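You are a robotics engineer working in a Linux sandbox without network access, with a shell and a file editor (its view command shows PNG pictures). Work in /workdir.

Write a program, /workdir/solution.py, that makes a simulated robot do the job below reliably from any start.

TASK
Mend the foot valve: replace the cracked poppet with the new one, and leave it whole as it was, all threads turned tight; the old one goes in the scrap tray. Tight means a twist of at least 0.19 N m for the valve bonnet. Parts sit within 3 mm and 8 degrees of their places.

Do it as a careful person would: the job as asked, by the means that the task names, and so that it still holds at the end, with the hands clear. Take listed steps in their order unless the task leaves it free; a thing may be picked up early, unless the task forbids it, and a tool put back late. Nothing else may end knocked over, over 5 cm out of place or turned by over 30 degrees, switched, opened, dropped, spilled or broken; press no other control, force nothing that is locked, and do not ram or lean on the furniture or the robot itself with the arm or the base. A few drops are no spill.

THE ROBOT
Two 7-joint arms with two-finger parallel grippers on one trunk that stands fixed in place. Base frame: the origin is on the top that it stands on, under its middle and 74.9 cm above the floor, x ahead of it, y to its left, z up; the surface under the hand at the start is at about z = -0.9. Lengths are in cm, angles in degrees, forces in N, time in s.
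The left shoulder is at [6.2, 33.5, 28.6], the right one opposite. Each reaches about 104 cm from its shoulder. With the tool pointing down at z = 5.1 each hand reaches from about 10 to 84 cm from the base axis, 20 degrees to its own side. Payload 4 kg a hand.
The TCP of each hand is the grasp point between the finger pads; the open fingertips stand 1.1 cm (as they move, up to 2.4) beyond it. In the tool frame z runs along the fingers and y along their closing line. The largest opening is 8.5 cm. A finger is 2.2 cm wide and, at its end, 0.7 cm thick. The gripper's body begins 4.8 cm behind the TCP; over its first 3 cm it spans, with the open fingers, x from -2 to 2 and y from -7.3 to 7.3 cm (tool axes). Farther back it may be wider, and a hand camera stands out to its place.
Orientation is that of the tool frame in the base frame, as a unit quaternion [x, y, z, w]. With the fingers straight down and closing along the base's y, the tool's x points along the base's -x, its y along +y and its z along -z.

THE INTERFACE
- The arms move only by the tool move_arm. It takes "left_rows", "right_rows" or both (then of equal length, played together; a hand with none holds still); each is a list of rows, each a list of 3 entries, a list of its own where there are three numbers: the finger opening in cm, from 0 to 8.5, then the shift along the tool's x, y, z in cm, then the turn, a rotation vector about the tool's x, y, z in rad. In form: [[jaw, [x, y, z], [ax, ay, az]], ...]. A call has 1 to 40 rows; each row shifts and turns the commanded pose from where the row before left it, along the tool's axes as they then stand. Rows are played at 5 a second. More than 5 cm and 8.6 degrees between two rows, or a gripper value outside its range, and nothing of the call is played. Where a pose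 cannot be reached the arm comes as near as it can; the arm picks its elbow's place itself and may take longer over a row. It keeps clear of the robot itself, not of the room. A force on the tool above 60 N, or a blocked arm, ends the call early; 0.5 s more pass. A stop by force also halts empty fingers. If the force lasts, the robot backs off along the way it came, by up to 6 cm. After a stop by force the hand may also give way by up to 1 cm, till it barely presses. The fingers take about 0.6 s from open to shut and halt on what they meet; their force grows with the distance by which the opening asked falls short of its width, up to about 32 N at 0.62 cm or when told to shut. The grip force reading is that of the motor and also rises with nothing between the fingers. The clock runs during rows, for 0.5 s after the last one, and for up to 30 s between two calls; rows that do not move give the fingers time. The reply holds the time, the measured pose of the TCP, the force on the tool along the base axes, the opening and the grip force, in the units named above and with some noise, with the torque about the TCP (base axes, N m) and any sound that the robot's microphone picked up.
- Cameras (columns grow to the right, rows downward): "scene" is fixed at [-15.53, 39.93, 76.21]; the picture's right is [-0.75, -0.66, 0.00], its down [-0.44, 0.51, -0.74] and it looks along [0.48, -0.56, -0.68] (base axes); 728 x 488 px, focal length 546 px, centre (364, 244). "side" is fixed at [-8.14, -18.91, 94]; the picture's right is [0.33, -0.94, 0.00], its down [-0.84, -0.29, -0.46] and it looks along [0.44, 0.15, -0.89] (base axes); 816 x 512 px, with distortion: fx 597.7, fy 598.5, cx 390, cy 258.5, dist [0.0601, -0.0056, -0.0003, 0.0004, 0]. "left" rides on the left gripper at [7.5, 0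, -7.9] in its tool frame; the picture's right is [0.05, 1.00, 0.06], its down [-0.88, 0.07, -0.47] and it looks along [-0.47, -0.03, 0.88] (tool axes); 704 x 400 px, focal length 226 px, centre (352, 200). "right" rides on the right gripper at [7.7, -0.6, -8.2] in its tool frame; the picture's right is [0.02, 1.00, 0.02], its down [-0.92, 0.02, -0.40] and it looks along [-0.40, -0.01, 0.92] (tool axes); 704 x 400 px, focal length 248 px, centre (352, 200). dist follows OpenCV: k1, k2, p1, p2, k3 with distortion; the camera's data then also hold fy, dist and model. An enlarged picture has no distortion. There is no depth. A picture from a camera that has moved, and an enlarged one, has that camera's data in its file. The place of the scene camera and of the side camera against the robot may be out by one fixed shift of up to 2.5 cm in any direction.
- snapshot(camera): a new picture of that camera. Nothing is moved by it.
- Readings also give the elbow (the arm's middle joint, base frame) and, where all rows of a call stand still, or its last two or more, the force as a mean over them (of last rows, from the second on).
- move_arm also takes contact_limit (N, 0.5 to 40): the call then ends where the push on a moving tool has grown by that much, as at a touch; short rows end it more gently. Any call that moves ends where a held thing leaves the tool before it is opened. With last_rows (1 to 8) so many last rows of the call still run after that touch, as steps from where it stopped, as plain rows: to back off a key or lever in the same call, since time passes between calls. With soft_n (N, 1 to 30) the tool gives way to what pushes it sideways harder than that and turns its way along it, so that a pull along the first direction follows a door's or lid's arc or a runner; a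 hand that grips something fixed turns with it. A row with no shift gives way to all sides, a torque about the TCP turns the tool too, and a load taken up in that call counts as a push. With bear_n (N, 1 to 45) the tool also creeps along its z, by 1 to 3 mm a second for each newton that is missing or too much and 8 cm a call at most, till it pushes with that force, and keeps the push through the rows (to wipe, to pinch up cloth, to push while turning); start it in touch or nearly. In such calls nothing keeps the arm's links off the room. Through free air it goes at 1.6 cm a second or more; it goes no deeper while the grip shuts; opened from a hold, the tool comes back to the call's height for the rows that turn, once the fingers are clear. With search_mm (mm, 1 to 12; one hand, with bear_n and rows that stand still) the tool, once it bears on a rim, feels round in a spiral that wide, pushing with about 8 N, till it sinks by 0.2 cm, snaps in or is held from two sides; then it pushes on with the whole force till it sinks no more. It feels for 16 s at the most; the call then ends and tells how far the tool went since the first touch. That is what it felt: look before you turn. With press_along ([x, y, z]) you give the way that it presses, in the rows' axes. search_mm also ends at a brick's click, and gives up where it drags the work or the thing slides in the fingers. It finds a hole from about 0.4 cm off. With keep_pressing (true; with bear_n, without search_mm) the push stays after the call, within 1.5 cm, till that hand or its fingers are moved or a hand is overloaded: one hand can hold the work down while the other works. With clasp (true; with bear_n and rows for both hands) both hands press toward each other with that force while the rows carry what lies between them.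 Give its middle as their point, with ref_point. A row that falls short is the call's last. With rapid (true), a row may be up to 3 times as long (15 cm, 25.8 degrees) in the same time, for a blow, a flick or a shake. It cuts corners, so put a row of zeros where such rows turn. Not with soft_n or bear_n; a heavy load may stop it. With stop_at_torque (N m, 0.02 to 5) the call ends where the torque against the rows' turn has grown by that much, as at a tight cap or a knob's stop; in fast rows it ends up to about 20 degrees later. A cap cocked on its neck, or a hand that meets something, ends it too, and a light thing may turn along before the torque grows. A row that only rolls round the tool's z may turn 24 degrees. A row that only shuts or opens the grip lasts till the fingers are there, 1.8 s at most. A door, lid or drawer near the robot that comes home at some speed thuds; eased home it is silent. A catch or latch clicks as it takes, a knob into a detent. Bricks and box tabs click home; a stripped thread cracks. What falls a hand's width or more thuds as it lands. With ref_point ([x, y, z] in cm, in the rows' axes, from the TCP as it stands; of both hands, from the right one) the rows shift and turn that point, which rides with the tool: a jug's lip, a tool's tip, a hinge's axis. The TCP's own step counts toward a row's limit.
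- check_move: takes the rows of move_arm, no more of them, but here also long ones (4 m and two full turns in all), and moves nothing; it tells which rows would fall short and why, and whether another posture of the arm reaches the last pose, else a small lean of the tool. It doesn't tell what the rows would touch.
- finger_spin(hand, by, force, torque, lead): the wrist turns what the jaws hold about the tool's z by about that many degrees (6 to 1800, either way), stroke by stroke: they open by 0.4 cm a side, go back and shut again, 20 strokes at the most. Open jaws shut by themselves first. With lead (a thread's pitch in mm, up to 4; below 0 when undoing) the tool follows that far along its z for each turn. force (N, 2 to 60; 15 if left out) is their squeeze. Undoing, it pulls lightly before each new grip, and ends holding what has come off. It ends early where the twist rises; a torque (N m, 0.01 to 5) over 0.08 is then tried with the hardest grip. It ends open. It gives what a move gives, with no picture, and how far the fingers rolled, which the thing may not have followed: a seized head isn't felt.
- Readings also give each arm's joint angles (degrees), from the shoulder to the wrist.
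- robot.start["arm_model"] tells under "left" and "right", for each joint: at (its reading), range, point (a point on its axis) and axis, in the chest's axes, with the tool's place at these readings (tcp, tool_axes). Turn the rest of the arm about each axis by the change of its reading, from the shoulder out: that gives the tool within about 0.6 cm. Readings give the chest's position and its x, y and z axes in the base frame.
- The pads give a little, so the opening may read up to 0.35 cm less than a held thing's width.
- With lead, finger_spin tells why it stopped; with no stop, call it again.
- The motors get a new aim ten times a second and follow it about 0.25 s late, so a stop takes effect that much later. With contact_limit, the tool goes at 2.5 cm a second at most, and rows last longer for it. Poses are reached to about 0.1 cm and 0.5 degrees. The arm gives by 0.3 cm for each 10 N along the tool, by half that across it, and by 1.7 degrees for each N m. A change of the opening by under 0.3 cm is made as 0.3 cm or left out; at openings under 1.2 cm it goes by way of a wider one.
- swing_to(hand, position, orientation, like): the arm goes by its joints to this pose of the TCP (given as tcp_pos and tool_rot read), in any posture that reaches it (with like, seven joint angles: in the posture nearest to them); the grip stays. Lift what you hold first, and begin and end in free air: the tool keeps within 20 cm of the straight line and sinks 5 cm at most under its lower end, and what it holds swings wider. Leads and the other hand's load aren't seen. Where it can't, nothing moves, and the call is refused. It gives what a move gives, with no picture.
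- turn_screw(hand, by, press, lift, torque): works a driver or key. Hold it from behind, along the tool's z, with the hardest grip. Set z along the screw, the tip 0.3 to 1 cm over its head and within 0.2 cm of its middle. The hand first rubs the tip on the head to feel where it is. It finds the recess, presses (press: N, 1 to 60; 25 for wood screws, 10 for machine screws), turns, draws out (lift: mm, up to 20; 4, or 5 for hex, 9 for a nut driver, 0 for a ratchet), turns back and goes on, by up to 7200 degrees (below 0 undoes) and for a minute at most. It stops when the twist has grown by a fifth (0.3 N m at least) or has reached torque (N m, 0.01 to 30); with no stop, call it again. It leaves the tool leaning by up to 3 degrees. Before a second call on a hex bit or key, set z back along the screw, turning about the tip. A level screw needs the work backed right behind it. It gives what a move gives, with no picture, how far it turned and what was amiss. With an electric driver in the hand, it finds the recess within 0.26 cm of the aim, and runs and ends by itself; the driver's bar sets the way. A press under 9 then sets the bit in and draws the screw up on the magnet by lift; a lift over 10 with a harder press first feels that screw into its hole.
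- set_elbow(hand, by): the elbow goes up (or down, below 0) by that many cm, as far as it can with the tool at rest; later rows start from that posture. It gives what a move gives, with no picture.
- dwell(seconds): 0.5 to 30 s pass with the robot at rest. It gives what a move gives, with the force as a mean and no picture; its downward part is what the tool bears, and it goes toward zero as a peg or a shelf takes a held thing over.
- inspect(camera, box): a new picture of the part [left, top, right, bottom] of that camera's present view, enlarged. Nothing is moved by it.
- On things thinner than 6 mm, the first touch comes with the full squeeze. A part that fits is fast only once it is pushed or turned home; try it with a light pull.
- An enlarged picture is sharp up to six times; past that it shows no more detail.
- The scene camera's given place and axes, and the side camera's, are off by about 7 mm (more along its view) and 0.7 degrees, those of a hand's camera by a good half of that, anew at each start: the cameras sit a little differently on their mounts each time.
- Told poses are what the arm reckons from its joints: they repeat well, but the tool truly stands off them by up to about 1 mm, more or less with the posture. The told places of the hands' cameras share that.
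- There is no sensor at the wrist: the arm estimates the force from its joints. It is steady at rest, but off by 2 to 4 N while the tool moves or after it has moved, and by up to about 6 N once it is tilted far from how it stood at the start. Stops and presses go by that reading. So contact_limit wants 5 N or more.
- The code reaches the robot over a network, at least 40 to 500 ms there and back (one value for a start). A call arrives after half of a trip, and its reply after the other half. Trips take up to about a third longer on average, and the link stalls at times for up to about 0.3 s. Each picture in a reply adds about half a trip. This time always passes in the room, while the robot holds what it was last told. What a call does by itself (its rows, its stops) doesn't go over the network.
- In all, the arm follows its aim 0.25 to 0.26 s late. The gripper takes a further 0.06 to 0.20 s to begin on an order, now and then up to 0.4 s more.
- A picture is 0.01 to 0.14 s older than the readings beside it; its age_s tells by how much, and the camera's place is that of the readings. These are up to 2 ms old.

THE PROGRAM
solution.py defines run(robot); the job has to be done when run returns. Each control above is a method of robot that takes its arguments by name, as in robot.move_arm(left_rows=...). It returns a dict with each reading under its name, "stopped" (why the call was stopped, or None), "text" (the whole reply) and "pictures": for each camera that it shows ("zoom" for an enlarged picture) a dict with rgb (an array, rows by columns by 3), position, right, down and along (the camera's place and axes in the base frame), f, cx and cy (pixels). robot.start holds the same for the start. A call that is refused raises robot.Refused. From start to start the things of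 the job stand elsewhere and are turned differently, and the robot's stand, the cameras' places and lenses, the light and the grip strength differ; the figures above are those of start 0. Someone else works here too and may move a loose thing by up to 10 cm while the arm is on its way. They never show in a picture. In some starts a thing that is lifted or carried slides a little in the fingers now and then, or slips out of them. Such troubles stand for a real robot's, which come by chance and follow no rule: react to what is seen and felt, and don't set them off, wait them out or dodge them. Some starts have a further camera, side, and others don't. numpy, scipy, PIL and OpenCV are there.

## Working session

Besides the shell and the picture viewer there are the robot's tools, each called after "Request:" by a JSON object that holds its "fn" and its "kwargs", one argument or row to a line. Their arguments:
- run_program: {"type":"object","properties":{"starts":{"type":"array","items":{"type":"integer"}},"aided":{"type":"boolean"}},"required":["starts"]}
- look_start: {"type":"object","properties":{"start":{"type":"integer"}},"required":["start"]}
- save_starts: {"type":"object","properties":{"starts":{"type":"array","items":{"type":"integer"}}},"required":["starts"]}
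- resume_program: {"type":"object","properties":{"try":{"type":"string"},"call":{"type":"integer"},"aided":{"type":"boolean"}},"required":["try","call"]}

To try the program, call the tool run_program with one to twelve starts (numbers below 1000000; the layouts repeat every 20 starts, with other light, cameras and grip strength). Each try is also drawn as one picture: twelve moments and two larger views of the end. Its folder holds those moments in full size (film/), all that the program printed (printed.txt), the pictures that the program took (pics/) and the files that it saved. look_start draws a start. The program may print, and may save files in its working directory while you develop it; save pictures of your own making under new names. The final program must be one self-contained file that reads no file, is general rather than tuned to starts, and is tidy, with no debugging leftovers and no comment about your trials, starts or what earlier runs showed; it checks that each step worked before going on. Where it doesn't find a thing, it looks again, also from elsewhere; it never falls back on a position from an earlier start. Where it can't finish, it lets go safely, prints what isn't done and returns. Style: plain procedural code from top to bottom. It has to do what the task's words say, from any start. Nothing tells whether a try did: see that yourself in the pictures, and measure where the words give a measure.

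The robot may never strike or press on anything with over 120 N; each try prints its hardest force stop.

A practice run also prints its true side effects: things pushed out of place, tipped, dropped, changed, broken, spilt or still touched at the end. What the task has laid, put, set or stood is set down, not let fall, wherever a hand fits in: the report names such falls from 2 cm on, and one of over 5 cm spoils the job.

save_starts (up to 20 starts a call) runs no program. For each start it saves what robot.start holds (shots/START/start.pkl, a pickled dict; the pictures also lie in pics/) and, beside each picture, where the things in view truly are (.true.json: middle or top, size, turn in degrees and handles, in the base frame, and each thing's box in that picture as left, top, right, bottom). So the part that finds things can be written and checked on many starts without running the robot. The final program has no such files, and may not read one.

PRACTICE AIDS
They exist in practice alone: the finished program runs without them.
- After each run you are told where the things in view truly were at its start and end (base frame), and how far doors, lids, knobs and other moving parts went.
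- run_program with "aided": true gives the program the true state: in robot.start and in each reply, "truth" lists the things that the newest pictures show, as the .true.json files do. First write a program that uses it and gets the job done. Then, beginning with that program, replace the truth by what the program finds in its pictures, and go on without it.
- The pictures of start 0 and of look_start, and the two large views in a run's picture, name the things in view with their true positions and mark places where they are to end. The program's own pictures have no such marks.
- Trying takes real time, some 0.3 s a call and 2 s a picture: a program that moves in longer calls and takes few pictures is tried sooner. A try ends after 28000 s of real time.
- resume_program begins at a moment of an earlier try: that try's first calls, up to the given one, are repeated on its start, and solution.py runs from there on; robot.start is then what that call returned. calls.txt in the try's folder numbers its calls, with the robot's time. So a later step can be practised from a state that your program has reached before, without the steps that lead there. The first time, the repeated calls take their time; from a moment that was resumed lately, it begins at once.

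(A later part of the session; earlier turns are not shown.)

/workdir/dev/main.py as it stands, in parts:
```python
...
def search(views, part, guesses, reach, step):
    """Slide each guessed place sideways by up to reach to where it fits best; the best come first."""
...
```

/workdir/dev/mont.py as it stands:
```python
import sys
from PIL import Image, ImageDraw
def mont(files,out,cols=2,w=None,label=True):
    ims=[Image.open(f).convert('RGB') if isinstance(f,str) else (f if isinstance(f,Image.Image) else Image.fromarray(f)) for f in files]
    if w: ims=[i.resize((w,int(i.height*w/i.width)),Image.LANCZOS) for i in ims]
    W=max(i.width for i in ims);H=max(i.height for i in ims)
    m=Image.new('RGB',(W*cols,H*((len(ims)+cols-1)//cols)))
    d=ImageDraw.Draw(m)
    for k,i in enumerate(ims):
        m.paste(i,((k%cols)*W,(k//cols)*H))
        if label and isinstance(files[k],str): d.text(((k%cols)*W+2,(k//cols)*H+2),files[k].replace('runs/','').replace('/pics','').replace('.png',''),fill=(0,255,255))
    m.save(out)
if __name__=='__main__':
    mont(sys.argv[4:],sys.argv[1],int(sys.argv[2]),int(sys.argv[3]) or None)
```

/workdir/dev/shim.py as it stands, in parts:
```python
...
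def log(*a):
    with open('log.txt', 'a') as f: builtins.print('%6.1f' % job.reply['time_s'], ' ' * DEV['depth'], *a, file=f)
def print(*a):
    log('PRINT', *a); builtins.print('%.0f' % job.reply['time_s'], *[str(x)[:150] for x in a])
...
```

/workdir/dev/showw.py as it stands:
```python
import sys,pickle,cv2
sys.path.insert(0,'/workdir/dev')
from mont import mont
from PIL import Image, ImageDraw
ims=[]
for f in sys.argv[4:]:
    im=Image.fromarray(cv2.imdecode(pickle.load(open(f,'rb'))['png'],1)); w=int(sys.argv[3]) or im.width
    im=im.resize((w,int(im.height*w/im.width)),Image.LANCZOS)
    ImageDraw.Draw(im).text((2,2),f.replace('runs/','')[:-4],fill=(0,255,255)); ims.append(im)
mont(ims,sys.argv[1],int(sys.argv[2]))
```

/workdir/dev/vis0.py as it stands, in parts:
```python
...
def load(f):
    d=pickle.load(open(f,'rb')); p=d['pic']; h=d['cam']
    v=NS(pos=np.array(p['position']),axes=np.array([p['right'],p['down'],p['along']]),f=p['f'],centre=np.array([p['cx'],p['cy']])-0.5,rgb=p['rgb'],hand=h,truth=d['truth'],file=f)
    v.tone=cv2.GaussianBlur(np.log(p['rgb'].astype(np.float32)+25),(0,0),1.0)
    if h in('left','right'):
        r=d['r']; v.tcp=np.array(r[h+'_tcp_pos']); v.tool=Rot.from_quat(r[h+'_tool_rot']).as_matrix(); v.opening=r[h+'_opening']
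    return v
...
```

```bash
cd /workdir && cat > /tmp/ft.py <<'E'
import re,glob,numpy as np
# all pairs of consecutive TOUCH moves, with context tag
out=[]
for d in sorted(glob.glob('runs/02[456]_*')):
    L=open(d+'/log.txt').read().split('\n'); tag=''
    seq=[]
    for l in L+['']:
        m=re.search(r'> (\w+)',l)
        if m and l.split()[1]=='>': tag=' '.join(l.split()[2:4])[:22]
        m=re.search(r'move (.) (\d+) (\d+) (\[[^]]*\]) \S+ F (\[[^]]*\])',l)
        if m and 'TOUCH' in l:
            seq.append((float(l.split()[0]),int(m[3]),eval(m[4]),eval(m[5]),tag,re.search(r'j (\[[^]]*\])',l)[1]))
        elif ' . ' in l or not l:
            if seq: out.append((d[5:],seq,bool(m)))
            seq=[]
import collections
print(len(out))
c=collections.Counter((s[0][1],len(s),cont) for d,s,cont in out); print(sorted(c.items()))
for d,s,cont in out:
    if s[0][1] in (6,7,9) and len(s)>=2 and s[-1][3][2]<3.5: print(d,s[0][0],s[0][1],s[0][4],[(x[2][2],x[3][2]) for x in s],cont)
F=np.array([s[-1][3][2] for d,s,cont in out if s[0][1]==6 and len(s)>=2 and not cont]); print(np.percentile(F,[0,1,2,5,10,25,50,75,100]))
E
python /tmp/ft.py
```

```text
822
[((6, 1, True), 1), ((6, 2, False), 368), ((6, 3, False), 7), ((7, 1, True), 2), ((7, 2, False), 5), ((7, 2, True), 13), ((7, 3, True), 3), ((7, 4, True), 1), ((12, 1, False), 420), ((14, 1, True), 2)]
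024_start300 75.7 6 touch_bench [(1.49, 1.0), (1.49, 1.2)] False
024_start300 279.0 6 lower hold(right [(8.12, -2.9), (8.12, -3.6)] False
024_start300 313.7 6 lower hold(right [(1.98, 0.9), (1.98, 1.2)] False
024_start300 346.0 6 lower hold(right [(1.79, 1.7), (1.79, 1.6)] False
024_start300 377.5 6 lower hold(right [(1.62, -0.1), (1.62, -0.2)] False
024_start300 410.5 6 lower hold(right [(5.84, 1.2), (5.84, 1.3)] False
024_start300 441.9 6 lower hold(right [(8.96, 1.3), (8.96, 1.8)] False
024_start300 472.7 6 lower hold(right [(11.65, 0.6), (7.15, 0.1), (7.14, 0.3)] False
024_start300 509.8 6 lower hold(right [(8.11, 1.2), (8.11, 1.3)] False
024_start300 546.8 6 lower hold(right [(10.96, 2.0), (10.96, 2.3)] False
024_start300 584.0 6 lower hold(right [(13.65, -2.9), (13.65, -3.0)] False
024_start301 80.1 6 touch_bench [(1.99, 0.7), (1.99, 1.3)] False
024_start301 344.4 6 lower hold(left [(8.92, -6.2), (8.92, -4.3)] False
024_start301 379.6 6 lower hold(left [(2.59, 0.5), (2.59, -0.1)] False
024_start301 415.6 6 lower hold(left [(2.36, 1.2), (2.36, 0.7)] False
024_start301 451.5 6 lower hold(left [(2.02, -0.7), (2.02, -0.4)] False
024_start301 498.0 6 lower hold(right [(6.47, 0.2), (6.47, 0.0)] False
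024_start301 542.8 6 lower hold(left [(10.9, 0.1), (10.93, -0.5)] False
024_start301 553.2 6 lower hold(left [(10.83, -1.1), (9.78, 1.3), (9.78, 1.1)] False
024_start301 661.1 6 lower hold(right [(7.82, 2.0), (7.82, 2.1)] False
024_start301 700.5 6 lower hold(right [(8.91, 0.4), (8.91, 0.8)] False
024_start301 729.8 6 lower hold(right [(11.83, 1.3), (11.83, 1.6)] False
024_start301 780.9 6 lower hold(left [(14.76, -5.1), (14.63, -6.4)] False
024_start302 67.0 6 touch_bench [(2.12, -0.6), (2.12, -0.3)] False
024_start302 275.4 6 lower hold(left [(8.93, -1.6), (8.93, -0.9)] False
024_start302 306.5 6 lower hold(left [(2.71, 0.9), (2.71, 0.7)] False
024_start302 336.9 6 lower hold(left [(2.42, 0.7), (2.42, 0.5)] False
024_start302 368.1 6 lower hold(left [(2.25, 1.6), (2.25, 1.8)] False
024_start302 409.3 6 lower hold(right [(6.47, -0.8), (6.46, -0.9)] False
024_start302 440.8 6 lower hold(right [(9.79, 0.8), (9.79, 0.9)] False
024_start302 480.9 6 lower hold(right [(7.92, 0.6), (7.92, 0.2)] False
024_start302 516.9 6 lower hold(right [(8.91, 1.0), (8.91, 1.0)] False
024_start302 541.5 6 lower hold(right [(11.77, 0.8), (11.77, 0.4)] False
024_start302 588.8 6 lower hold(left [(14.58, -2.9), (14.58, -2.4)] False
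024_start305 84.9 6 touch_bench [(1.85, 0.9), (1.84, 1.2)] False
024_start305 499.1 6 lower hold(right [(8.72, -1.7), (8.71, -1.8)] False
024_start305 535.4 6 lower hold(right [(2.48, 2.4), (2.48, 2.4)] False
024_start305 572.7 6 lower hold(right [(2.18, 1.5), (2.18, 1.1)] False
024_start305 610.5 6 lower hold(right [(2.02, 3.4), (2.02, 3.3)] False
024_start305 644.8 6 lower hold(right [(6.35, 1.0), (6.35, 0.9)] False
024_start305 693.4 6 lower hold(left [(9.79, 0.3), (9.78, -0.7)] False
024_start305 742.4 6 lower hold(left [(7.73, -0.3), (7.73, -0.4)] False
024_start305 781.8 6 lower hold(left [(8.75, 1.0), (8.75, 1.0)] False
024_start305 810.3 6 lower hold(left [(11.58, -0.5), (11.58, -0.5)] False
024_start305 849.8 6 lower hold(left [(14.39, -3.1), (14.39, -3.1)] False
024_start306 64.5 6 touch_bench [(1.8, 1.9), (1.79, 0.3)] False
024_start306 254.1 6 lower hold(left [(9.19, -0.9), (9.18, -1.8)] False
024_start306 282.1 6 lower hold(left [(2.27, 3.0), (2.27, 2.8)] False
024_start306 313.0 6 lower hold(left [(2.11, 1.7), (2.11, 1.8)] False
024_start306 344.4 6 lower hold(left [(1.91, 3.8), (1.91, 3.4)] False
024_start306 373.8 6 lower hold(left [(6.14, 0.5), (6.14, 0.5)] False
024_start306 473.0 6 lower hold(right [(9.17, 1.2), (9.17, 1.2)] False
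024_start306 516.6 6 lower hold(left [(11.79, 2.0), (11.85, 0.7)] False
024_start306 523.1 6 lower hold(left [(11.78, 3.2), (11.75, 0.4)] False
024_start306 529.4 6 lower hold(left [(11.97, 1.8), (11.97, 2.4)] False
024_start306 533.8 6 lower hold(left [(7.28, 1.3), (7.28, 1.2)] False
024_start306 567.2 6 lower hold(left [(8.43, 2.3), (8.43, 2.7)] False
024_start306 599.9 6 lower hold(left [(12.33, -0.5), (11.12, 2.7), (11.12, 1.8)] False
024_start306 634.3 6 lower hold(left [(13.84, -3.0), (13.84, -2.6)] False
024_start309 78.8 6 touch_bench [(1.82, 0.6), (1.82, 0.8)] False
024_start309 312.1 6 lower hold(left [(10.97, -3.0), (10.96, -2.9)] False
024_start309 332.5 6 lower hold(left [(10.99, -2.0), (10.99, -3.4)] False
024_start309 365.7 6 lower hold(left [(2.38, 2.3), (2.38, 1.7)] False
024_start309 406.4 6 lower hold(left [(2.0, 1.9), (2.0, 0.1)] False
024_start309 447.8 6 lower hold(left [(1.95, 1.4), (1.95, 1.4)] False
024_start309 487.6 6 lower hold(left [(6.33, 1.0), (6.33, 0.3)] False
024_start309 523.6 6 lower hold(left [(9.45, 0.8), (9.44, 1.5)] False
024_start309 811.4 6 lower hold(left [(7.75, -0.2), (7.74, -0.4)] False
024_start309 847.0 6 lower hold(left [(8.72, 0.8), (8.71, 1.0)] False
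024_start309 888.3 6 lower hold(left [(11.43, -0.2), (11.43, 0.0)] False
024_start309 937.0 6 lower hold(left [(14.2, -2.8), (14.17, -1.5)] False
024_start310 81.0 6 touch_bench [(1.94, 1.5), (1.95, 1.2)] False
024_start310 299.2 6 lower hold(left [(8.94, -2.4), (8.93, -2.4)] False
024_start310 335.5 6 lower hold(left [(2.54, 0.6), (2.53, -0.4)] False
024_start310 369.3 6 lower hold(left [(2.36, 1.4), (2.36, 1.6)] False
024_start310 404.8 6 lower hold(left [(2.06, 0.7), (2.06, 0.2)] False
024_start310 451.7 6 lower hold(right [(6.42, 1.0), (6.42, 1.3)] False
024_start310 509.4 6 lower hold(left [(2.34, -0.8), (2.34, -1.4)] False
024_start310 533.4 7 pick_up new [(3.82, 1.7), (3.64, 1.7), (3.66, 1.2)] True
024_start310 658.6 7 pick_up new [(5.44, 1.9), (5.37, 3.0)] True
024_start310 710.6 7 pick_up new [(2.7, 1.2), (2.61, 3.0)] False
024_start310 734.9 6 lower hold(left [(5.77, 2.9), (5.78, 3.3)] False
024_start310 772.7 6 lower hold(left [(9.69, 0.3), (9.68, 0.2)] False
024_start310 820.0 6 lower hold(left [(7.77, 0.3), (7.77, -0.2)] False
024_start310 905.0 6 lower hold(left [(8.91, 0.7), (8.91, 0.5)] False
024_start310 939.9 6 lower hold(left [(11.77, 0.8), (11.77, 1.3)] False
024_start310 981.5 6 lower hold(left [(14.51, -6.5), (14.51, -3.4)] False
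024_start312 72.8 6 touch_bench [(1.97, 2.8), (1.97, 3.1)] False
024_start312 287.0 6 lower hold(right [(8.73, -7.6), (8.73, -5.1)] False
024_start312 318.0 6 lower hold(right [(2.55, 1.4), (2.55, 0.8)] False
024_start312 351.9 6 lower hold(right [(2.19, 1.6), (2.19, 1.2)] False
024_start312 386.1 6 lower hold(right [(2.03, -1.4), (2.03, -0.8)] False
024_start312 418.8 6 lower hold(right [(6.23, -1.0), (6.23, -1.0)] False
024_start312 452.5 6 lower hold(right [(9.35, 1.6), (9.35, 1.8)] False
024_start312 492.4 6 lower hold(right [(7.59, -1.5), (7.59, -1.2)] False
024_start312 529.0 6 lower hold(right [(8.45, -1.3), (8.45, -1.4)] False
024_start312 554.9 6 lower hold(right [(11.48, 0.8), (11.48, 0.1)] False
024_start312 590.8 6 lower hold(right [(14.16, -4.6), (14.16, -4.5)] False
024_start313 64.2 6 touch_bench [(2.32, 2.1), (2.32, 3.1)] False
024_start313 234.9 6 lower hold(left [(9.23, -1.3), (9.16, -1.5)] False
024_start313 264.6 6 lower hold(left [(2.8, 1.5), (2.8, 1.9)] False
024_start313 295.9 6 lower hold(left [(2.72, 1.4), (2.72, 1.8)] False
024_start313 330.3 6 lower hold(left [(2.4, 1.9), (2.4, 1.5)] False
024_start313 372.4 6 lower hold(right [(6.78, 1.1), (6.78, 0.7)] False
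024_start313 405.8 6 lower hold(right [(9.78, 0.5), (9.78, 0.0)] False
024_start313 455.6 6 lower hold(left [(8.05, 2.1), (8.05, 1.9)] False
024_start313 489.8 6 lower hold(left [(9.24, 1.9), (9.24, 2.0)] False
024_start313 514.9 6 lower hold(left [(11.91, 2.4), (11.91, 1.9)] False
024_start313 551.4 6 lower hold(left [(14.82, -4.3), (14.76, -3.0)] False
024_start314 71.3 6 touch_bench [(1.67, 1.5), (1.67, 0.8)] False
024_start315 85.2 6 touch_bench [(1.6, 0.5), (1.6, 0.1)] False
024_start315 284.1 6 lower hold(right [(8.51, -3.1), (8.51, -2.8)] False
024_start315 316.2 6 lower hold(right [(2.29, 0.2), (2.29, 0.2)] False
024_start315 357.5 6 lower hold(left [(1.98, 1.6), (1.98, 1.1)] False
024_start315 393.6 6 lower hold(left [(1.74, 1.7), (1.74, 1.4)] False
024_start315 434.0 6 lower hold(left [(6.14, 1.1), (6.14, 1.2)] False
024_start315 470.4 6 lower hold(left [(9.16, -0.2), (9.16, -0.1)] False
024_start315 510.5 6 lower hold(left [(7.4, 1.8), (7.39, 2.2)] False
024_start315 549.1 6 lower hold(left [(8.39, 1.9), (8.39, 1.8)] False
024_start315 579.2 6 lower hold(left [(11.27, 0.7), (11.26, 1.0)] False
024_start315 621.3 6 lower hold(left [(13.92, -1.7), (13.92, -1.7)] False
024_start316 71.8 6 touch_bench [(2.36, 4.7), (2.36, 3.4)] False
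024_start316 293.0 6 lower hold(left [(9.62, 0.4), (9.62, 0.3)] False
024_start316 386.0 6 lower hold(left [(2.47, 3.7), (2.47, 3.3)] False
024_start316 472.4 6 lower hold(left [(12.48, 3.3), (12.48, 2.6)] False
024_start316 478.5 6 lower hold(left [(12.53, 3.0), (12.53, 2.7)] False
024_start316 485.4 6 lower hold(left [(12.46, 2.8), (12.46, 3.0)] False
024_start316 491.1 6 lower hold(left [(12.53, 2.6), (12.5, 2.2)] False
024_start316 497.8 6 lower hold(left [(12.56, 2.5), (12.56, 3.3)] False
024_start316 504.6 6 lower hold(left [(12.6, 2.9), (12.6, 2.9)] False
024_start316 656.6 6 lower hold(left [(14.9, 1.1), (14.9, 1.2)] False
025_start303 80.4 6 touch_bench [(2.33, 1.9), (2.33, 1.9)] False
025_start303 354.0 6 lower hold(right [(9.6, 0.9), (9.6, 0.1)] False
025_start303 384.1 6 lower hold(right [(2.9, 2.0), (2.89, 2.5)] False
025_start303 455.0 6 lower hold(right [(2.33, 1.0), (2.32, 1.4)] False
025_start303 518.6 6 lower hold(right [(6.88, 2.2), (6.88, 2.1)] False
025_start303 595.6 6 lower hold(right [(8.05, 1.8), (8.05, 1.9)] False
025_start303 631.5 6 lower hold(right [(9.17, 1.7), (9.17, 1.4)] False
025_start303 697.7 6 lower hold(right [(14.77, 0.8), (14.77, 0.6)] False
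025_start304 89.7 6 touch_bench [(1.48, 2.7), (1.48, 2.9)] False
025_start304 342.5 6 lower hold(right [(8.15, -1.1), (8.15, -0.3)] False
025_start304 377.2 6 lower hold(right [(2.05, 2.5), (2.05, 2.4)] False
025_start304 412.4 6 lower hold(right [(1.82, 0.7), (1.82, 0.4)] False
025_start304 449.0 6 lower hold(right [(1.62, 1.7), (1.61, 0.8)] False
025_start304 489.2 6 lower hold(right [(5.71, 2.1), (5.71, 1.6)] False
025_start304 530.5 6 lower hold(right [(8.87, 1.3), (8.87, 1.6)] False
025_start304 576.4 6 lower hold(right [(7.13, 1.8), (7.13, 2.2)] False
025_start304 615.8 6 lower hold(right [(8.12, 1.8), (8.12, 1.5)] False
025_start304 649.3 6 lower hold(right [(10.9, 1.9), (10.9, 1.7)] False
025_start304 690.9 6 lower hold(right [(13.75, -4.5), (13.65, -3.6)] False
025_start304 1120.0 6 lower hold(right [(13.69, -1.8), (13.69, -2.2)] False
025_start307 69.6 6 touch_bench [(1.74, 0.8), (1.74, 0.7)] False
025_start307 334.9 6 lower hold(left [(8.57, -2.5), (8.57, -3.0)] False
025_start307 363.6 6 lower hold(left [(2.39, 0.3), (2.39, 0.3)] False
025_start307 395.1 6 lower hold(left [(1.98, 0.2), (1.98, 0.0)] False
025_start307 427.2 6 lower hold(left [(1.82, 1.3), (1.82, 0.8)] False
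025_start307 460.3 6 lower hold(left [(6.3, 0.8), (6.3, 1.3)] False
025_start307 494.8 6 lower hold(left [(9.35, 0.8), (9.35, 1.1)] False
025_start307 535.5 6 lower hold(left [(7.51, 0.7), (7.52, -0.2)] False
025_start307 570.0 6 lower hold(left [(8.58, 1.5), (8.58, 1.7)] False
025_start307 596.4 6 lower hold(left [(11.52, 0.3), (11.52, 0.1)] False
025_start307 672.3 6 lower hold(left [(14.16, -5.3), (14.15, -3.8)] False
025_start308 83.7 6 touch_bench [(1.6, 2.5), (1.6, 2.2)] False
025_start308 331.6 6 lower hold(right [(8.34, -1.1), (8.34, -1.0)] False
025_start308 365.4 6 lower hold(right [(2.25, 1.2), (2.2, 2.5)] False
025_start308 399.1 6 lower hold(right [(1.86, 0.5), (1.86, 0.5)] False
025_start308 431.1 6 lower hold(right [(1.58, 0.2), (1.58, -1.7)] False
025_start308 465.7 6 lower hold(right [(5.9, 0.8), (5.9, 1.1)] False
025_start308 562.6 6 lower hold(right [(8.84, 0.7), (8.83, 2.1)] False
025_start308 603.0 6 lower hold(right [(7.11, 1.2), (7.11, 1.1)] False
025_start308 639.3 6 lower hold(right [(8.16, 0.6), (8.16, 0.0)] False
025_start308 664.5 6 lower hold(right [(10.87, 0.0), (10.87, -0.6)] False
025_start308 705.3 6 lower hold(right [(13.43, -3.5), (13.43, -3.5)] False
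025_start311 81.8 6 touch_bench [(1.53, -0.8), (1.53, 0.3)] False
025_start311 316.4 6 lower hold(right [(8.54, -5.1), (8.54, -5.0)] False
025_start311 351.4 6 lower hold(right [(2.2, -0.9), (2.2, -0.8)] False
025_start311 388.7 6 lower hold(right [(1.91, -1.1), (1.91, -1.2)] False
025_start311 424.0 6 lower hold(right [(1.72, -0.3), (1.72, 0.0)] False
025_start311 461.5 6 lower hold(right [(6.13, -1.3), (6.13, -1.2)] False
025_start311 501.9 6 lower hold(right [(9.42, -0.5), (9.42, -0.6)] False
025_start311 545.9 6 lower hold(right [(7.34, 0.1), (7.34, -0.5)] False
025_start311 585.4 6 lower hold(right [(8.52, -1.0), (8.53, -1.1)] False
025_start311 615.3 6 lower hold(right [(11.43, -0.8), (11.43, -1.5)] False
025_start311 654.8 6 lower hold(right [(14.31, -6.8), (14.31, -7.2)] False
025_start314 71.0 6 touch_bench [(1.68, 1.4), (1.68, 1.2)] False
025_start314 286.9 6 lower hold(right [(8.57, -2.9), (8.57, -2.2)] False
025_start314 316.5 6 lower hold(right [(2.27, 2.2), (2.27, 1.6)] False
025_start314 345.7 6 lower hold(right [(2.04, 0.4), (2.04, -0.5)] False
025_start314 376.3 6 lower hold(right [(1.76, 1.9), (1.75, 1.9)] False
025_start314 407.6 6 lower hold(right [(6.06, 0.0), (6.06, 0.2)] False
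025_start314 453.0 6 lower hold(left [(10.69, -0.4), (9.51, 1.0), (9.51, 0.8)] False
025_start314 490.6 6 lower hold(left [(7.43, 0.8), (7.43, 0.2)] False
025_start314 525.5 6 lower hold(left [(8.54, 2.0), (8.54, 2.0)] False
025_start314 551.9 6 lower hold(left [(11.42, 2.1), (11.41, 1.9)] False
025_start314 584.7 6 lower hold(left [(13.95, -1.0), (13.96, -1.6)] False
025_start317 70.2 6 touch_bench [(1.49, 0.6), (1.49, 1.0)] False
025_start317 270.2 6 lower hold(left [(8.23, -4.2), (8.21, -4.3)] False
025_start317 300.9 6 lower hold(left [(1.99, 1.5), (1.98, 1.3)] False
025_start317 335.5 6 lower hold(left [(1.85, 0.0), (1.85, -0.2)] False
025_start317 372.5 6 lower hold(left [(1.61, 0.3), (1.61, 0.1)] False
025_start317 417.1 6 lower hold(right [(5.8, 0.6), (5.8, 0.3)] False
025_start317 452.7 6 lower hold(right [(8.78, 1.0), (8.78, 1.5)] False
025_start317 492.6 6 lower hold(right [(7.18, 1.3), (7.18, 0.8)] False
025_start317 539.1 6 lower hold(left [(8.15, 0.2), (8.15, 0.0)] False
025_start317 568.8 6 lower hold(left [(10.84, -0.1), (10.84, -0.1)] False
025_start317 603.7 6 lower hold(left [(14.11, -4.2), (14.11, -4.0)] False
025_start318 74.6 6 touch_bench [(1.66, 1.9), (1.67, 2.4)] False
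025_start318 292.6 6 lower hold(right [(8.45, -1.9), (8.45, -1.6)] False
025_start318 322.3 6 lower hold(right [(2.45, 0.5), (2.44, 0.3)] False
025_start318 354.6 6 lower hold(right [(2.07, 0.9), (2.07, 0.1)] False
025_start318 388.3 6 lower hold(right [(1.92, 0.1), (1.92, -0.3)] False
025_start318 420.1 6 lower hold(right [(6.13, -0.5), (6.13, -0.4)] False
025_start318 463.8 6 lower hold(left [(9.02, 1.3), (9.02, 1.7)] False
025_start318 505.1 6 lower hold(right [(11.67, -1.0), (11.64, -1.4)] False
025_start318 511.9 6 lower hold(right [(11.7, 0.9), (11.73, 1.4)] False
025_start318 516.8 6 lower hold(right [(11.69, -0.1), (7.28, 0.8), (7.28, 0.4)] False
025_start318 559.1 6 lower hold(right [(8.3, 0.6), (8.3, 0.7)] False
025_start318 586.1 6 lower hold(right [(11.04, 0.9), (11.04, 0.2)] False
025_start318 620.3 6 lower hold(right [(13.82, -3.7), (13.84, -3.7)] False
025_start319 83.6 6 touch_bench [(1.57, 0.9), (1.57, 0.5)] False
025_start319 287.5 6 lower hold(right [(8.56, -4.7), (8.51, -4.1)] False
025_start319 322.9 6 lower hold(right [(2.18, 0.8), (2.18, 0.2)] False
025_start319 356.8 6 lower hold(right [(1.92, -0.9), (1.92, 0.6)] False
025_start319 394.1 6 lower hold(right [(1.75, 0.3), (1.74, -0.1)] False
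025_start319 430.1 6 lower hold(right [(6.12, -0.9), (6.12, -0.9)] False
025_start319 477.1 6 lower hold(left [(9.71, 1.2), (9.71, 1.7)] False
025_start319 522.3 6 lower hold(left [(7.45, 3.1), (7.45, 2.7)] False
025_start319 561.8 6 lower hold(left [(8.46, 1.9), (8.45, 1.4)] False
025_start319 590.3 6 lower hold(left [(11.44, 1.6), (11.44, 1.3)] False
025_start319 628.5 6 lower hold(left [(14.08, -1.7), (14.08, -1.6)] False
025_start326 73.6 6 touch_bench [(1.8, 1.7), (1.8, 1.2)] False
025_start326 286.8 6 lower hold(left [(8.53, -3.1), (8.52, -1.7)] False
025_start326 318.5 6 lower hold(left [(2.38, 1.2), (2.37, 1.1)] False
025_start326 351.2 6 lower hold(left [(2.13, 1.4), (2.13, 1.7)] False
025_start326 387.8 6 lower hold(left [(1.9, 1.9), (1.89, 1.6)] False
025_start326 424.5 6 lower hold(left [(7.67, 1.5), (7.67, 1.7)] False
025_start326 463.3 6 lower hold(right [(9.09, 0.6), (9.09, 0.4)] False
025_start326 515.9 6 lower hold(left [(7.38, 1.8), (7.37, 1.5)] False
025_start326 549.9 6 lower hold(left [(8.35, 1.8), (8.35, 2.4)] False
025_start326 575.3 6 lower hold(left [(11.06, 2.0), (11.06, 1.4)] False
025_start326 611.5 6 lower hold(left [(13.75, -2.2), (13.75, -2.2)] False
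025_start329 78.3 6 touch_bench [(1.83, 1.3), (1.81, 1.2)] False
025_start329 299.1 6 lower hold(left [(9.27, -1.9), (9.25, -2.6)] False
025_start329 337.2 6 lower hold(left [(2.33, 1.2), (2.33, 1.5)] False
025_start329 375.2 6 lower hold(left [(2.1, 1.2), (2.1, 0.7)] False
025_start329 411.6 6 lower hold(left [(1.97, 1.7), (1.96, 1.9)] False
025_start329 447.9 6 lower hold(left [(6.29, 0.3), (6.29, 1.4)] False
025_start329 481.5 6 lower hold(left [(9.42, 1.1), (9.42, 0.8)] False
025_start329 523.2 6 lower hold(left [(7.54, 1.1), (7.54, 1.3)] False
025_start329 567.1 6 lower hold(left [(8.62, 1.3), (8.62, 1.6)] False
025_start329 602.1 6 lower hold(left [(11.27, 0.8), (11.28, 0.6)] False
025_start329 645.4 6 lower hold(left [(14.07, -0.2), (14.07, -0.2)] False
025_start330 78.4 6 touch_bench [(2.0, 0.7), (2.0, 0.6)] False
025_start330 321.1 6 lower hold(left [(8.97, -5.7), (8.96, -3.2)] False
025_start330 355.2 6 lower hold(left [(2.62, 0.5), (2.62, 0.5)] False
025_start330 390.2 6 lower hold(left [(2.28, 1.4), (2.28, 1.0)] False
025_start330 424.6 6 lower hold(left [(2.07, 0.8), (2.07, 1.0)] False
025_start330 470.8 6 lower hold(right [(6.65, 1.6), (6.65, 1.5)] False
025_start330 522.7 6 lower hold(left [(2.41, 0.2), (2.41, 0.1)] False
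025_start330 565.2 6 lower hold(left [(6.1, 1.9), (6.1, 1.7)] False
025_start330 600.0 6 lower hold(left [(9.75, 0.8), (9.75, 0.9)] False
025_start330 639.5 6 lower hold(left [(7.84, 2.0), (7.84, 2.1)] False
025_start330 719.5 6 lower hold(left [(8.94, 0.7), (8.94, 0.6)] False
025_start330 754.1 6 lower hold(left [(11.91, 1.3), (11.91, 1.1)] False
025_start330 792.3 6 lower hold(left [(14.44, -1.7), (14.44, -1.4)] False
026_start230 76.2 6 touch_bench [(1.99, 0.5), (1.99, -0.7)] False
026_start230 285.9 6 lower hold(left [(8.96, -0.3), (8.95, -0.3)] False
026_start230 446.1 6 lower hold(left [(2.09, 0.6), (2.08, -0.1)] False
026_start230 565.1 6 lower hold(left [(2.45, 1.2), (2.45, 0.9)] False
026_start230 640.2 6 lower hold(left [(9.68, 3.5), (9.67, 2.8)] False
026_start230 681.3 6 lower hold(left [(7.85, 2.4), (7.85, 2.5)] False
026_start230 800.1 7 pick_up spring [(5.14, 0.7), (5.14, 1.5)] True
026_start230 996.3 7 pick_up spring [(4.5, 0.0), (4.43, 1.2)] True
026_start230 1098.2 7 pick_up spring [(5.11, 2.9), (5.06, 2.6)] True
026_start230 1202.4 7 pick_up spring [(4.39, 0.0), (4.19, 1.0), (4.08, 0.8)] True
026_start230 1411.7 7 pick_up spring [(4.08, 2.1), (4.08, 1.8)] True
026_start230 1537.6 6 lower hold(right [(2.34, 0.4), (2.34, 0.5)] False
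026_start230 1578.9 6 lower hold(right [(2.55, 0.1), (2.55, 0.0)] False
026_start230 1619.5 6 lower hold(right [(8.9, -0.3), (8.9, -0.2)] False
026_start230 1663.8 6 lower hold(left [(13.03, 1.7), (11.76, 2.5), (11.75, 3.1)] False
026_start230 1701.8 6 lower hold(left [(14.68, -0.8), (14.68, -0.9)] False
026_start231 91.4 6 touch_bench [(1.5, 0.8), (1.5, 0.4)] False
026_start231 361.1 6 lower hold(right [(8.6, -3.9), (8.6, -5.1)] False
026_start231 400.9 6 lower hold(right [(2.19, 0.7), (2.17, 0.3)] False
026_start232 79.0 6 touch_bench [(1.94, 0.8), (1.93, 2.3)] False
026_start232 360.0 6 lower hold(left [(2.45, 0.7), (2.45, 1.1)] False
026_start232 481.6 6 lower hold(right [(2.16, 2.3), (2.16, 2.2)] False
026_start232 579.1 6 lower hold(left [(9.42, 1.4), (9.42, 2.3)] False
026_start232 666.1 6 lower hold(left [(7.57, 1.0), (7.58, 1.1)] False
026_start232 864.9 7 pick_up spring [(5.04, 0.0), (4.88, 2.0), (4.93, 2.4)] True
026_start232 936.0 6 lower hold(right [(2.35, 1.2), (2.35, 0.5)] False
026_start232 976.5 6 lower hold(right [(2.51, 1.7), (2.51, 1.8)] False
026_start232 1021.8 6 lower hold(right [(8.52, 0.6), (8.52, 0.3)] False
026_start232 1061.2 6 lower hold(left [(11.37, 2.0), (11.36, -0.2)] False
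026_start233 75.6 6 touch_bench [(2.34, 1.7), (2.32, 2.7)] False
026_start233 582.2 6 lower hold(right [(2.89, 2.7), (2.89, 2.7)] False
026_start233 616.4 6 lower hold(right [(2.63, 2.6), (2.63, 2.8)] False
026_start233 850.9 6 lower hold(left [(11.83, 0.1), (11.82, 0.3)] False
026_start233 892.9 6 lower hold(left [(8.05, 0.6), (8.05, 1.9)] False
026_start233 931.0 6 lower hold(left [(9.16, 0.7), (9.16, 0.6)] False
026_start233 1011.8 6 lower hold(left [(12.03, 0.1), (12.03, 0.0)] False
026_start233 1098.9 6 lower hold(right [(6.86, -0.3), (6.84, -0.9)] False
026_start233 1123.6 6 lower hold(right [(6.87, -4.3), (6.78, -1.5)] False
026_start233 1149.0 6 lower hold(right [(6.85, -2.9), (6.83, -1.6)] False
026_start233 1187.8 6 lower hold(right [(10.07, -1.7), (10.07, -2.8)] False
026_start233 1304.4 6 lower hold(right [(14.78, -0.5), (14.78, -0.1)] False
026_start234 73.1 6 touch_bench [(1.66, 3.4), (1.66, 3.3)] False
026_start234 316.7 6 lower hold(right [(9.72, -3.7), (9.72, -3.9)] False
026_start234 439.0 6 lower hold(right [(1.71, 0.1), (1.71, -0.5)] False
026_start234 687.8 6 lower hold(left [(5.49, 0.2), (5.48, 0.2)] False
026_start234 720.8 6 lower hold(left [(9.2, 1.4), (9.19, 0.7)] False
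026_start234 805.9 6 lower hold(left [(7.52, 0.9), (7.52, 0.6)] False
026_start235 72.5 6 touch_bench [(1.62, 0.0), (1.62, -0.2)] False
026_start235 266.4 6 lower hold(right [(8.5, -4.0), (8.49, -3.4)] False
026_start235 320.8 6 lower hold(right [(2.12, 0.3), (2.12, 0.4)] False
026_start235 422.7 6 lower hold(left [(1.74, 0.5), (1.74, -0.4)] False
026_start235 455.6 6 lower hold(left [(6.04, 0.4), (6.04, 0.4)] False
026_start235 488.1 6 lower hold(left [(9.32, -0.1), (9.32, 0.2)] False
026_start235 525.5 6 lower hold(left [(7.47, 0.3), (7.49, 0.3)] False
026_start235 542.8 7 pick_up spring [(2.87, 1.7), (2.86, 0.8)] True
026_start235 597.5 7 pick_up spring [(2.88, 1.4), (2.87, 1.6)] True
026_start235 648.4 7 pick_up spring [(2.48, 1.9), (2.45, 2.1)] False
026_start235 748.7 7 pick_up spring [(2.54, 1.6), (2.53, 2.4)] True
026_start235 836.6 6 lower hold(right [(2.62, -1.6), (2.6, -1.2)] False
026_start235 934.8 7 pick_up spring [(2.45, 1.6), (2.43, 1.8)] False
026_start235 955.3 6 lower hold(left [(2.51, 0.7), (2.51, 0.1)] False
026_start235 991.6 6 lower hold(left [(2.16, -0.5), (2.16, -0.2)] False
026_start235 1030.2 6 lower hold(left [(8.47, 1.1), (8.47, 0.5)] False
026_start235 1089.5 7 pick_up stem [(6.08, -0.7), (6.14, 0.8)] False
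026_start235 1333.8 6 lower hold(right [(11.26, 2.8), (11.26, 2.1)] False
026_start235 1377.2 6 lower hold(left [(13.9, -3.8), (13.9, -3.9)] False
026_start236 73.0 6 touch_bench [(2.36, 1.5), (2.36, 1.8)] False
026_start236 485.9 6 lower hold(left [(3.02, 2.1), (3.01, 1.8)] False
026_start236 558.3 6 lower hold(left [(2.62, 1.4), (2.62, 1.1)] False
026_start236 821.7 6 lower hold(left [(6.8, 2.3), (6.8, 2.0)] False
026_start236 879.0 6 lower hold(left [(9.89, 1.2), (9.89, 1.1)] False
026_start237 65.2 6 touch_bench [(1.52, 1.0), (1.52, 0.9)] False
026_start237 467.0 6 lower hold(left [(1.69, 0.2), (1.69, 0.4)] False
026_start237 516.2 6 lower hold(right [(5.86, 0.7), (5.86, 0.6)] False
026_start237 591.4 6 lower hold(left [(11.65, 0.0), (7.17, 0.4), (7.17, 0.9)] False
026_start237 980.7 6 lower hold(left [(2.41, 0.4), (2.41, 0.9)] False
026_start237 1075.4 7 pick_up spring [(6.93, 1.7), (6.93, 1.9)] True
026_start238 80.1 6 touch_bench [(1.77, 2.7), (1.77, 2.3)] False
026_start238 354.4 6 lower hold(right [(8.42, -1.4), (8.42, -1.4)] False
026_start238 410.8 6 lower hold(right [(2.6, 2.5), (2.59, 2.1)] False
026_start238 445.8 6 lower hold(right [(2.13, 0.8), (2.14, 1.0)] False
026_start238 703.5 6 lower hold(right [(8.93, 1.0), (8.93, 0.8)] False
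026_start238 747.2 6 lower hold(right [(7.39, 0.0), (7.39, 0.2)] False
026_start238 781.9 6 lower hold(right [(8.39, 1.7), (8.39, 2.0)] False
026_start238 809.5 6 lower hold(right [(10.95, 0.9), (10.95, 1.0)] False
026_start238 848.2 6 lower hold(right [(13.61, -3.1), (13.61, -3.3)] False
026_start239 74.0 6 touch_bench [(1.57, -0.9), (1.57, -2.6)] False
026_start239 283.8 6 lower hold(right [(2.14, 0.7), (2.12, 0.8)] False
026_start239 318.8 6 lower hold(right [(1.81, 0.5), (1.8, 0.4)] False
026_start239 353.2 6 lower hold(right [(1.69, -0.8), (1.69, -1.2)] False
026_start239 516.2 6 lower hold(right [(6.13, -1.1), (6.15, -1.3)] False
026_start239 559.0 6 lower hold(left [(9.28, -1.1), (9.27, 0.0)] False
026_start239 658.1 7 pick_up spacer [(2.14, 1.2), (2.15, 0.5)] True
026_start239 712.8 7 pick_up spacer [(2.13, 0.1), (2.12, -0.9)] True
026_start239 784.9 6 lower hold(left [(7.41, -0.9), (7.41, -0.5)] False
026_start239 889.7 6 lower hold(right [(8.53, 0.6), (8.53, 1.0)] False
026_start239 915.9 6 lower hold(right [(11.41, 1.1), (11.41, 0.8)] False
026_start239 953.9 6 lower hold(right [(14.09, -4.1), (14.09, -6.3)] False
026_start242 66.7 6 touch_bench [(2.11, 1.8), (2.11, 1.7)] False
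026_start242 272.3 6 lower hold(left [(8.81, -1.7), (8.81, -1.0)] False
026_start242 433.2 6 lower hold(left [(2.2, 0.9), (2.2, 0.1)] False
026_start242 504.3 6 lower hold(right [(6.47, 1.4), (6.47, 1.5)] False
026_start242 598.1 6 lower hold(left [(9.74, 0.8), (9.74, 0.4)] False
026_start242 784.4 6 lower hold(left [(7.86, 2.0), (7.86, 2.1)] False
026_start242 819.7 6 lower hold(left [(9.1, 1.0), (9.09, 1.3)] False
026_start242 845.4 6 lower hold(left [(11.82, 1.8), (11.82, 1.6)] False
026_start242 922.6 6 lower hold(right [(14.6, -2.4), (14.6, -2.0)] False
026_start249 82.1 6 touch_bench [(2.37, -0.9), (2.44, -0.5)] False
026_start249 306.8 6 lower hold(left [(8.97, -3.4), (8.97, -3.3)] False
026_start249 346.1 6 lower hold(left [(2.67, 1.1), (2.67, -0.3)] False
026_start249 462.3 6 lower hold(left [(2.46, 0.5), (2.46, -0.6)] False
026_start249 500.5 6 lower hold(left [(2.38, 0.1), (2.37, -0.4)] False
026_start249 643.8 6 lower hold(left [(9.58, -0.1), (9.58, 0.9)] False
026_start249 754.9 6 lower hold(left [(7.64, -0.4), (7.64, -0.6)] False
026_start249 841.7 6 lower hold(left [(2.43, -1.2), (2.43, -1.3)] False
026_start249 887.6 6 lower hold(left [(2.66, 0.2), (2.63, -1.7)] False
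026_start249 936.6 6 lower hold(left [(9.12, 0.1), (9.12, -0.2)] False
[-7.2 -5.1 -4.3 -3.4 -2.2 -0.4  0.6  1.6  5.6]
```

```bash
cd /workdir && for d in 024_start309 025_start329; do sed -n '/> touch_bench/,/= touch_bench/p' runs/$d/log.txt | grep -E "move . [0-9]+ 6 " | head -1 | cut -c1-150; done; ls runs/026_start249/w00[5-9]* runs/026_start249/w01[0-2]*; python dev/showw.py /tmp/a.png 2 600 runs/026_start249/w009_* runs/026_start249/w010_*
```

```text
  78.8   . move l 31 6 [28.5, 12.04, 1.82] h-60/l-0 F [0.0, -0.2, 0.6] Mz -0.1 o 2.0 j [41, 34, -1, 132, 3, 12, 13] ez 63 left joints allow a turn abo
  78.3   . move l 30 6 [26.98, 13.58, 1.83] h-60/l-0 F [-1.7, 0.5, 1.3] Mz 0.07 o 2.03 j [39, 33, -4, 136, 12, 10, 4] ez 63 stopped in row 17 (left ha
runs/026_start249/w005_check_camera.pkl
runs/026_start249/w006_check_camera.pkl
runs/026_start249/w007_check_camera.pkl
runs/026_start249/w008_check_camera.pkl
runs/026_start249/w009_map_bench.pkl
runs/026_start249/w010_map_bench.pkl
runs/026_start249/w011_map_bench.pkl
runs/026_start249/w012_map_bench.pkl
```

View /tmp/a.png

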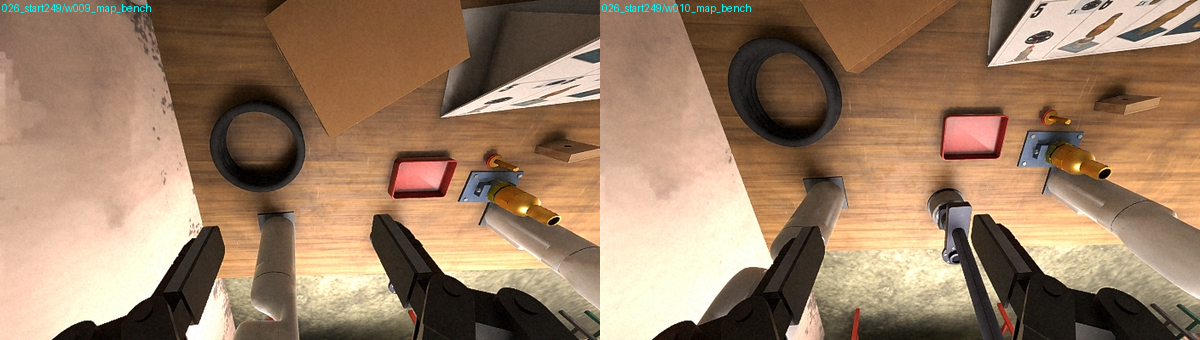

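```bash
cd /workdir && cat dev/cover.py | head -40; python dev/cover.py runs/026_start249 runs/025_start329 runs/024_start309; grep -i -E "carton|box" runs/026_start249/*.txt | head -3 | cut -c1-300; python - <<'E'
import pickle
for f in ['w009_map_bench','w010_map_bench','w011_map_bench']:
    for x in pickle.load(open(f'/workdir/runs/026_start249/{f}.pkl','rb'))['truth']: print({k:v for k,v in x.items() if k!='box'})
    print()
E
```

```text
exec(open('/workdir/dev/off.py').read())
ims=[]
for d in sys.argv[1:]:
    loadjob(d); T={}; job.bench=job.valve[2]=-0.5; job.size=1
    vs=[new(f) for f in sorted(glob.glob(d+'/w*map_bench.pkl'))]
    for v in vs:
        for x in v.truth:
            if 'centre' in x: T[x['name']]=x
    overviews=lambda s:[]
    ok=map_bench(vs,[]); print(d[9:],ok,'%.2f'%BONNET.place.score,end='; ')
    im=mapimg(np.maximum(job.clutter,job.fixed),20).copy()
    for n,x in T.items():
        if 'carton' in n or 'block' in n or 'leaf' in n:
            c=np.array(x['centre']); s=np.array(x['size'])/2
            P=np.array([c+frame(x['yaw'])@(s*[a,b,0]) for a,b in((1,1),(1,-1),(-1,-1),(-1,1))])
            uv=np.column_stack([(60-P[:,1])*4,(66-P[:,0])*4]).astype(np.int32); cv2.polylines(im,[uv],True,(255,255,255),2)
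    cv2.putText(im,d[5:],(5,300),0,0.7,(255,255,255),2); ims.append(cv2.resize(im,None,fx=0.55,fy=0.55,interpolation=cv2.INTER_AREA))
ims+=[ims[0]*0]*(-len(ims)%6)
cv2.imwrite('/tmp/maps.png',np.vstack([np.hstack(ims[i:i+6]) for i in range(0,len(ims),6)])[...,::-1])
start249 True 0.54; start329 True 0.56; start309 True 0.58; {'name': 'new poppet', 'centre': [23.9, -22.9, 2.9], 'size': [3.5, 3.5, 7.0], 'yaw': -103.0, 'tilt': 0, 'foot_top_z': [-0.6, 6.4]}
{'name': 'stem guide', 'centre': [15.2, -26.3, 9.1], 'size': [4.2, 4.2, 1.4], 'yaw': -94.0, 'tilt': 0, 'foot_top_z': [8.4, 9.8]}
{'name': 'valve bonnet', 'centre': [15.2, -26.3, 9.1], 'size': [5.7, 5.7, 9.9], 'yaw': -94.0, 'tilt': 0, 'foot_top_z': [4.2, 14.0]}
{'name': 'cracked poppet', 'centre': [15.2, -26.3, 6.4], 'size': [3.5, 3.5, 7.0], 'yaw': -94.0, 'tilt': 0, 'foot_top_z': [2.9, 9.9]}
{'name': 'scrap tray', 'top': [20.2, -5.0, -0.2], 'size': [14.0, 10.1], 'yaw': -93.0}
{'name': 'suction hose coil', 'centre': [31.7, 34.3, 2.8], 'size': [19.6, 19.6, 6.7], 'yaw': 31.0, 'tilt': 180, 'foot_top_z': [-0.6, 6.1]}
{'name': 'check valve carton', 'centre': [49.4, 14.8, 5.5], 'size': [19.4, 23.5, 12.1], 'yaw': -152.0, 'tilt': 0, 'foot_top_z': [-0.6, 11.5]}
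{'name': 'poppet block', 'centre': [26.2, -37.9, 2.8], 'size': [6.8, 6.8, 2.1], 'yaw': -80.0, 'tilt': 90, 'foot_top_z': [-0.6, 6.2]}
{'name': 'leaflet', 'centre': [46.3, -28.0, 13.0], 'size': [43.1, 19.8, 27.2], 'yaw': -87.0, 'tilt': 0, 'foot_top_z': [-0.6, 26.7]}
{'name': 'float arm carton', 'centre': [46.5, -67.8, 5.5], 'size': [19.4, 23.5, 12.1], 'yaw': -104.0, 'tilt': 0, 'foot_top_z': [-0.6, 11.5]}

{'name': 'new poppet', 'centre': [23.9, -22.9, 2.9], 'size': [3.5, 3.5, 7.0], 'yaw': -103.0, 'tilt': 0, 'foot_top_z': [-0.6, 6.4]}
{'name': 'stem guide', 'centre': [15.2, -26.3, 9.1], 'size': [4.2, 4.2, 1.4], 'yaw': -94.0, 'tilt': 0, 'foot_top_z': [8.4, 9.8]}
{'name': 'valve bonnet', 'centre': [15.2, -26.3, 9.1], 'size': [5.7, 5.7, 9.9], 'yaw': -94.0, 'tilt': 0, 'foot_top_z': [4.2, 14.0]}
{'name': 'cracked poppet', 'centre': [15.2, -26.3, 6.4], 'size': [3.5, 3.5, 7.0], 'yaw': -94.0, 'tilt': 0, 'foot_top_z': [2.9, 9.9]}
{'name': 'scrap tray', 'top': [20.2, -5.0, -0.2], 'size': [14.0, 10.1], 'yaw': -93.0}
{'name': 'poppet block', 'centre': [26.2, -37.9, 2.8], 'size': [6.8, 6.8, 2.1], 'yaw': -80.0, 'tilt': 90, 'foot_top_z': [-0.6, 6.2]}
{'name': 'check valve carton', 'centre': [49.4, 14.8, 5.5], 'size': [19.4, 23.5, 12.1], 'yaw': -152.0, 'tilt': 0, 'foot_top_z': [-0.6, 11.5]}
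{'name': 'leaflet', 'centre': [46.3, -28.0, 13.0], 'size': [43.1, 19.8, 27.2], 'yaw': -87.0, 'tilt': 0, 'foot_top_z': [-0.6, 26.7]}
{'name': 'suction hose coil', 'centre': [31.7, 34.3, 2.8], 'size': [19.6, 19.6, 6.7], 'yaw': 31.0, 'tilt': 180, 'foot_top_z': [-0.6, 6.1]}
{'name': 'scrap tray', 'centre': [20.2, -5.0, 0.9], 'size': [14.6, 10.6, 3.0], 'yaw': -93.0, 'tilt': 0, 'foot_top_z': [-0.6, 2.4]}
{'name': 'float arm carton', 'centre': [46.5, -67.8, 5.5], 'size': [19.4, 23.5, 12.1], 'yaw': -104.0, 'tilt': 0, 'foot_top_z': [-0.6, 11.5]}

{'name': 'new poppet', 'centre': [23.9, -22.9, 2.9], 'size': [3.5, 3.5, 7.0], 'yaw': -103.0, 'tilt': 0, 'foot_top_z': [-0.6, 6.4]}
{'name': 'stem guide', 'centre': [15.2, -26.3, 9.1], 'size': [4.2, 4.2, 1.4], 'yaw': -94.0, 'tilt': 0, 'foot_top_z': [8.4, 9.8]}
{'name': 'valve bonnet', 'centre': [15.2, -26.3, 9.1], 'size': [5.7, 5.7, 9.9], 'yaw': -94.0, 'tilt': 0, 'foot_top_z': [4.2, 14.0]}
{'name': 'cracked poppet', 'centre': [15.2, -26.3, 6.4], 'size': [3.5, 3.5, 7.0], 'yaw': -94.0, 'tilt': 0, 'foot_top_z': [2.9, 9.9]}
{'name': 'scrap tray', 'top': [20.2, -5.0, -0.2], 'size': [14.0, 10.1], 'yaw': -93.0}
{'name': 'leaflet', 'centre': [46.3, -28.0, 13.0], 'size': [43.1, 19.8, 27.2], 'yaw': -87.0, 'tilt': 0, 'foot_top_z': [-0.6, 26.7]}
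{'name': 'poppet block', 'centre': [26.2, -37.9, 2.8], 'size': [6.8, 6.8, 2.1], 'yaw': -80.0, 'tilt': 90, 'foot_top_z': [-0.6, 6.2]}
{'name': 'suction hose coil', 'centre': [31.7, 34.3, 2.8], 'size': [19.6, 19.6, 6.7], 'yaw': 31.0, 'tilt': 180, 'foot_top_z': [-0.6, 6.1]}
```

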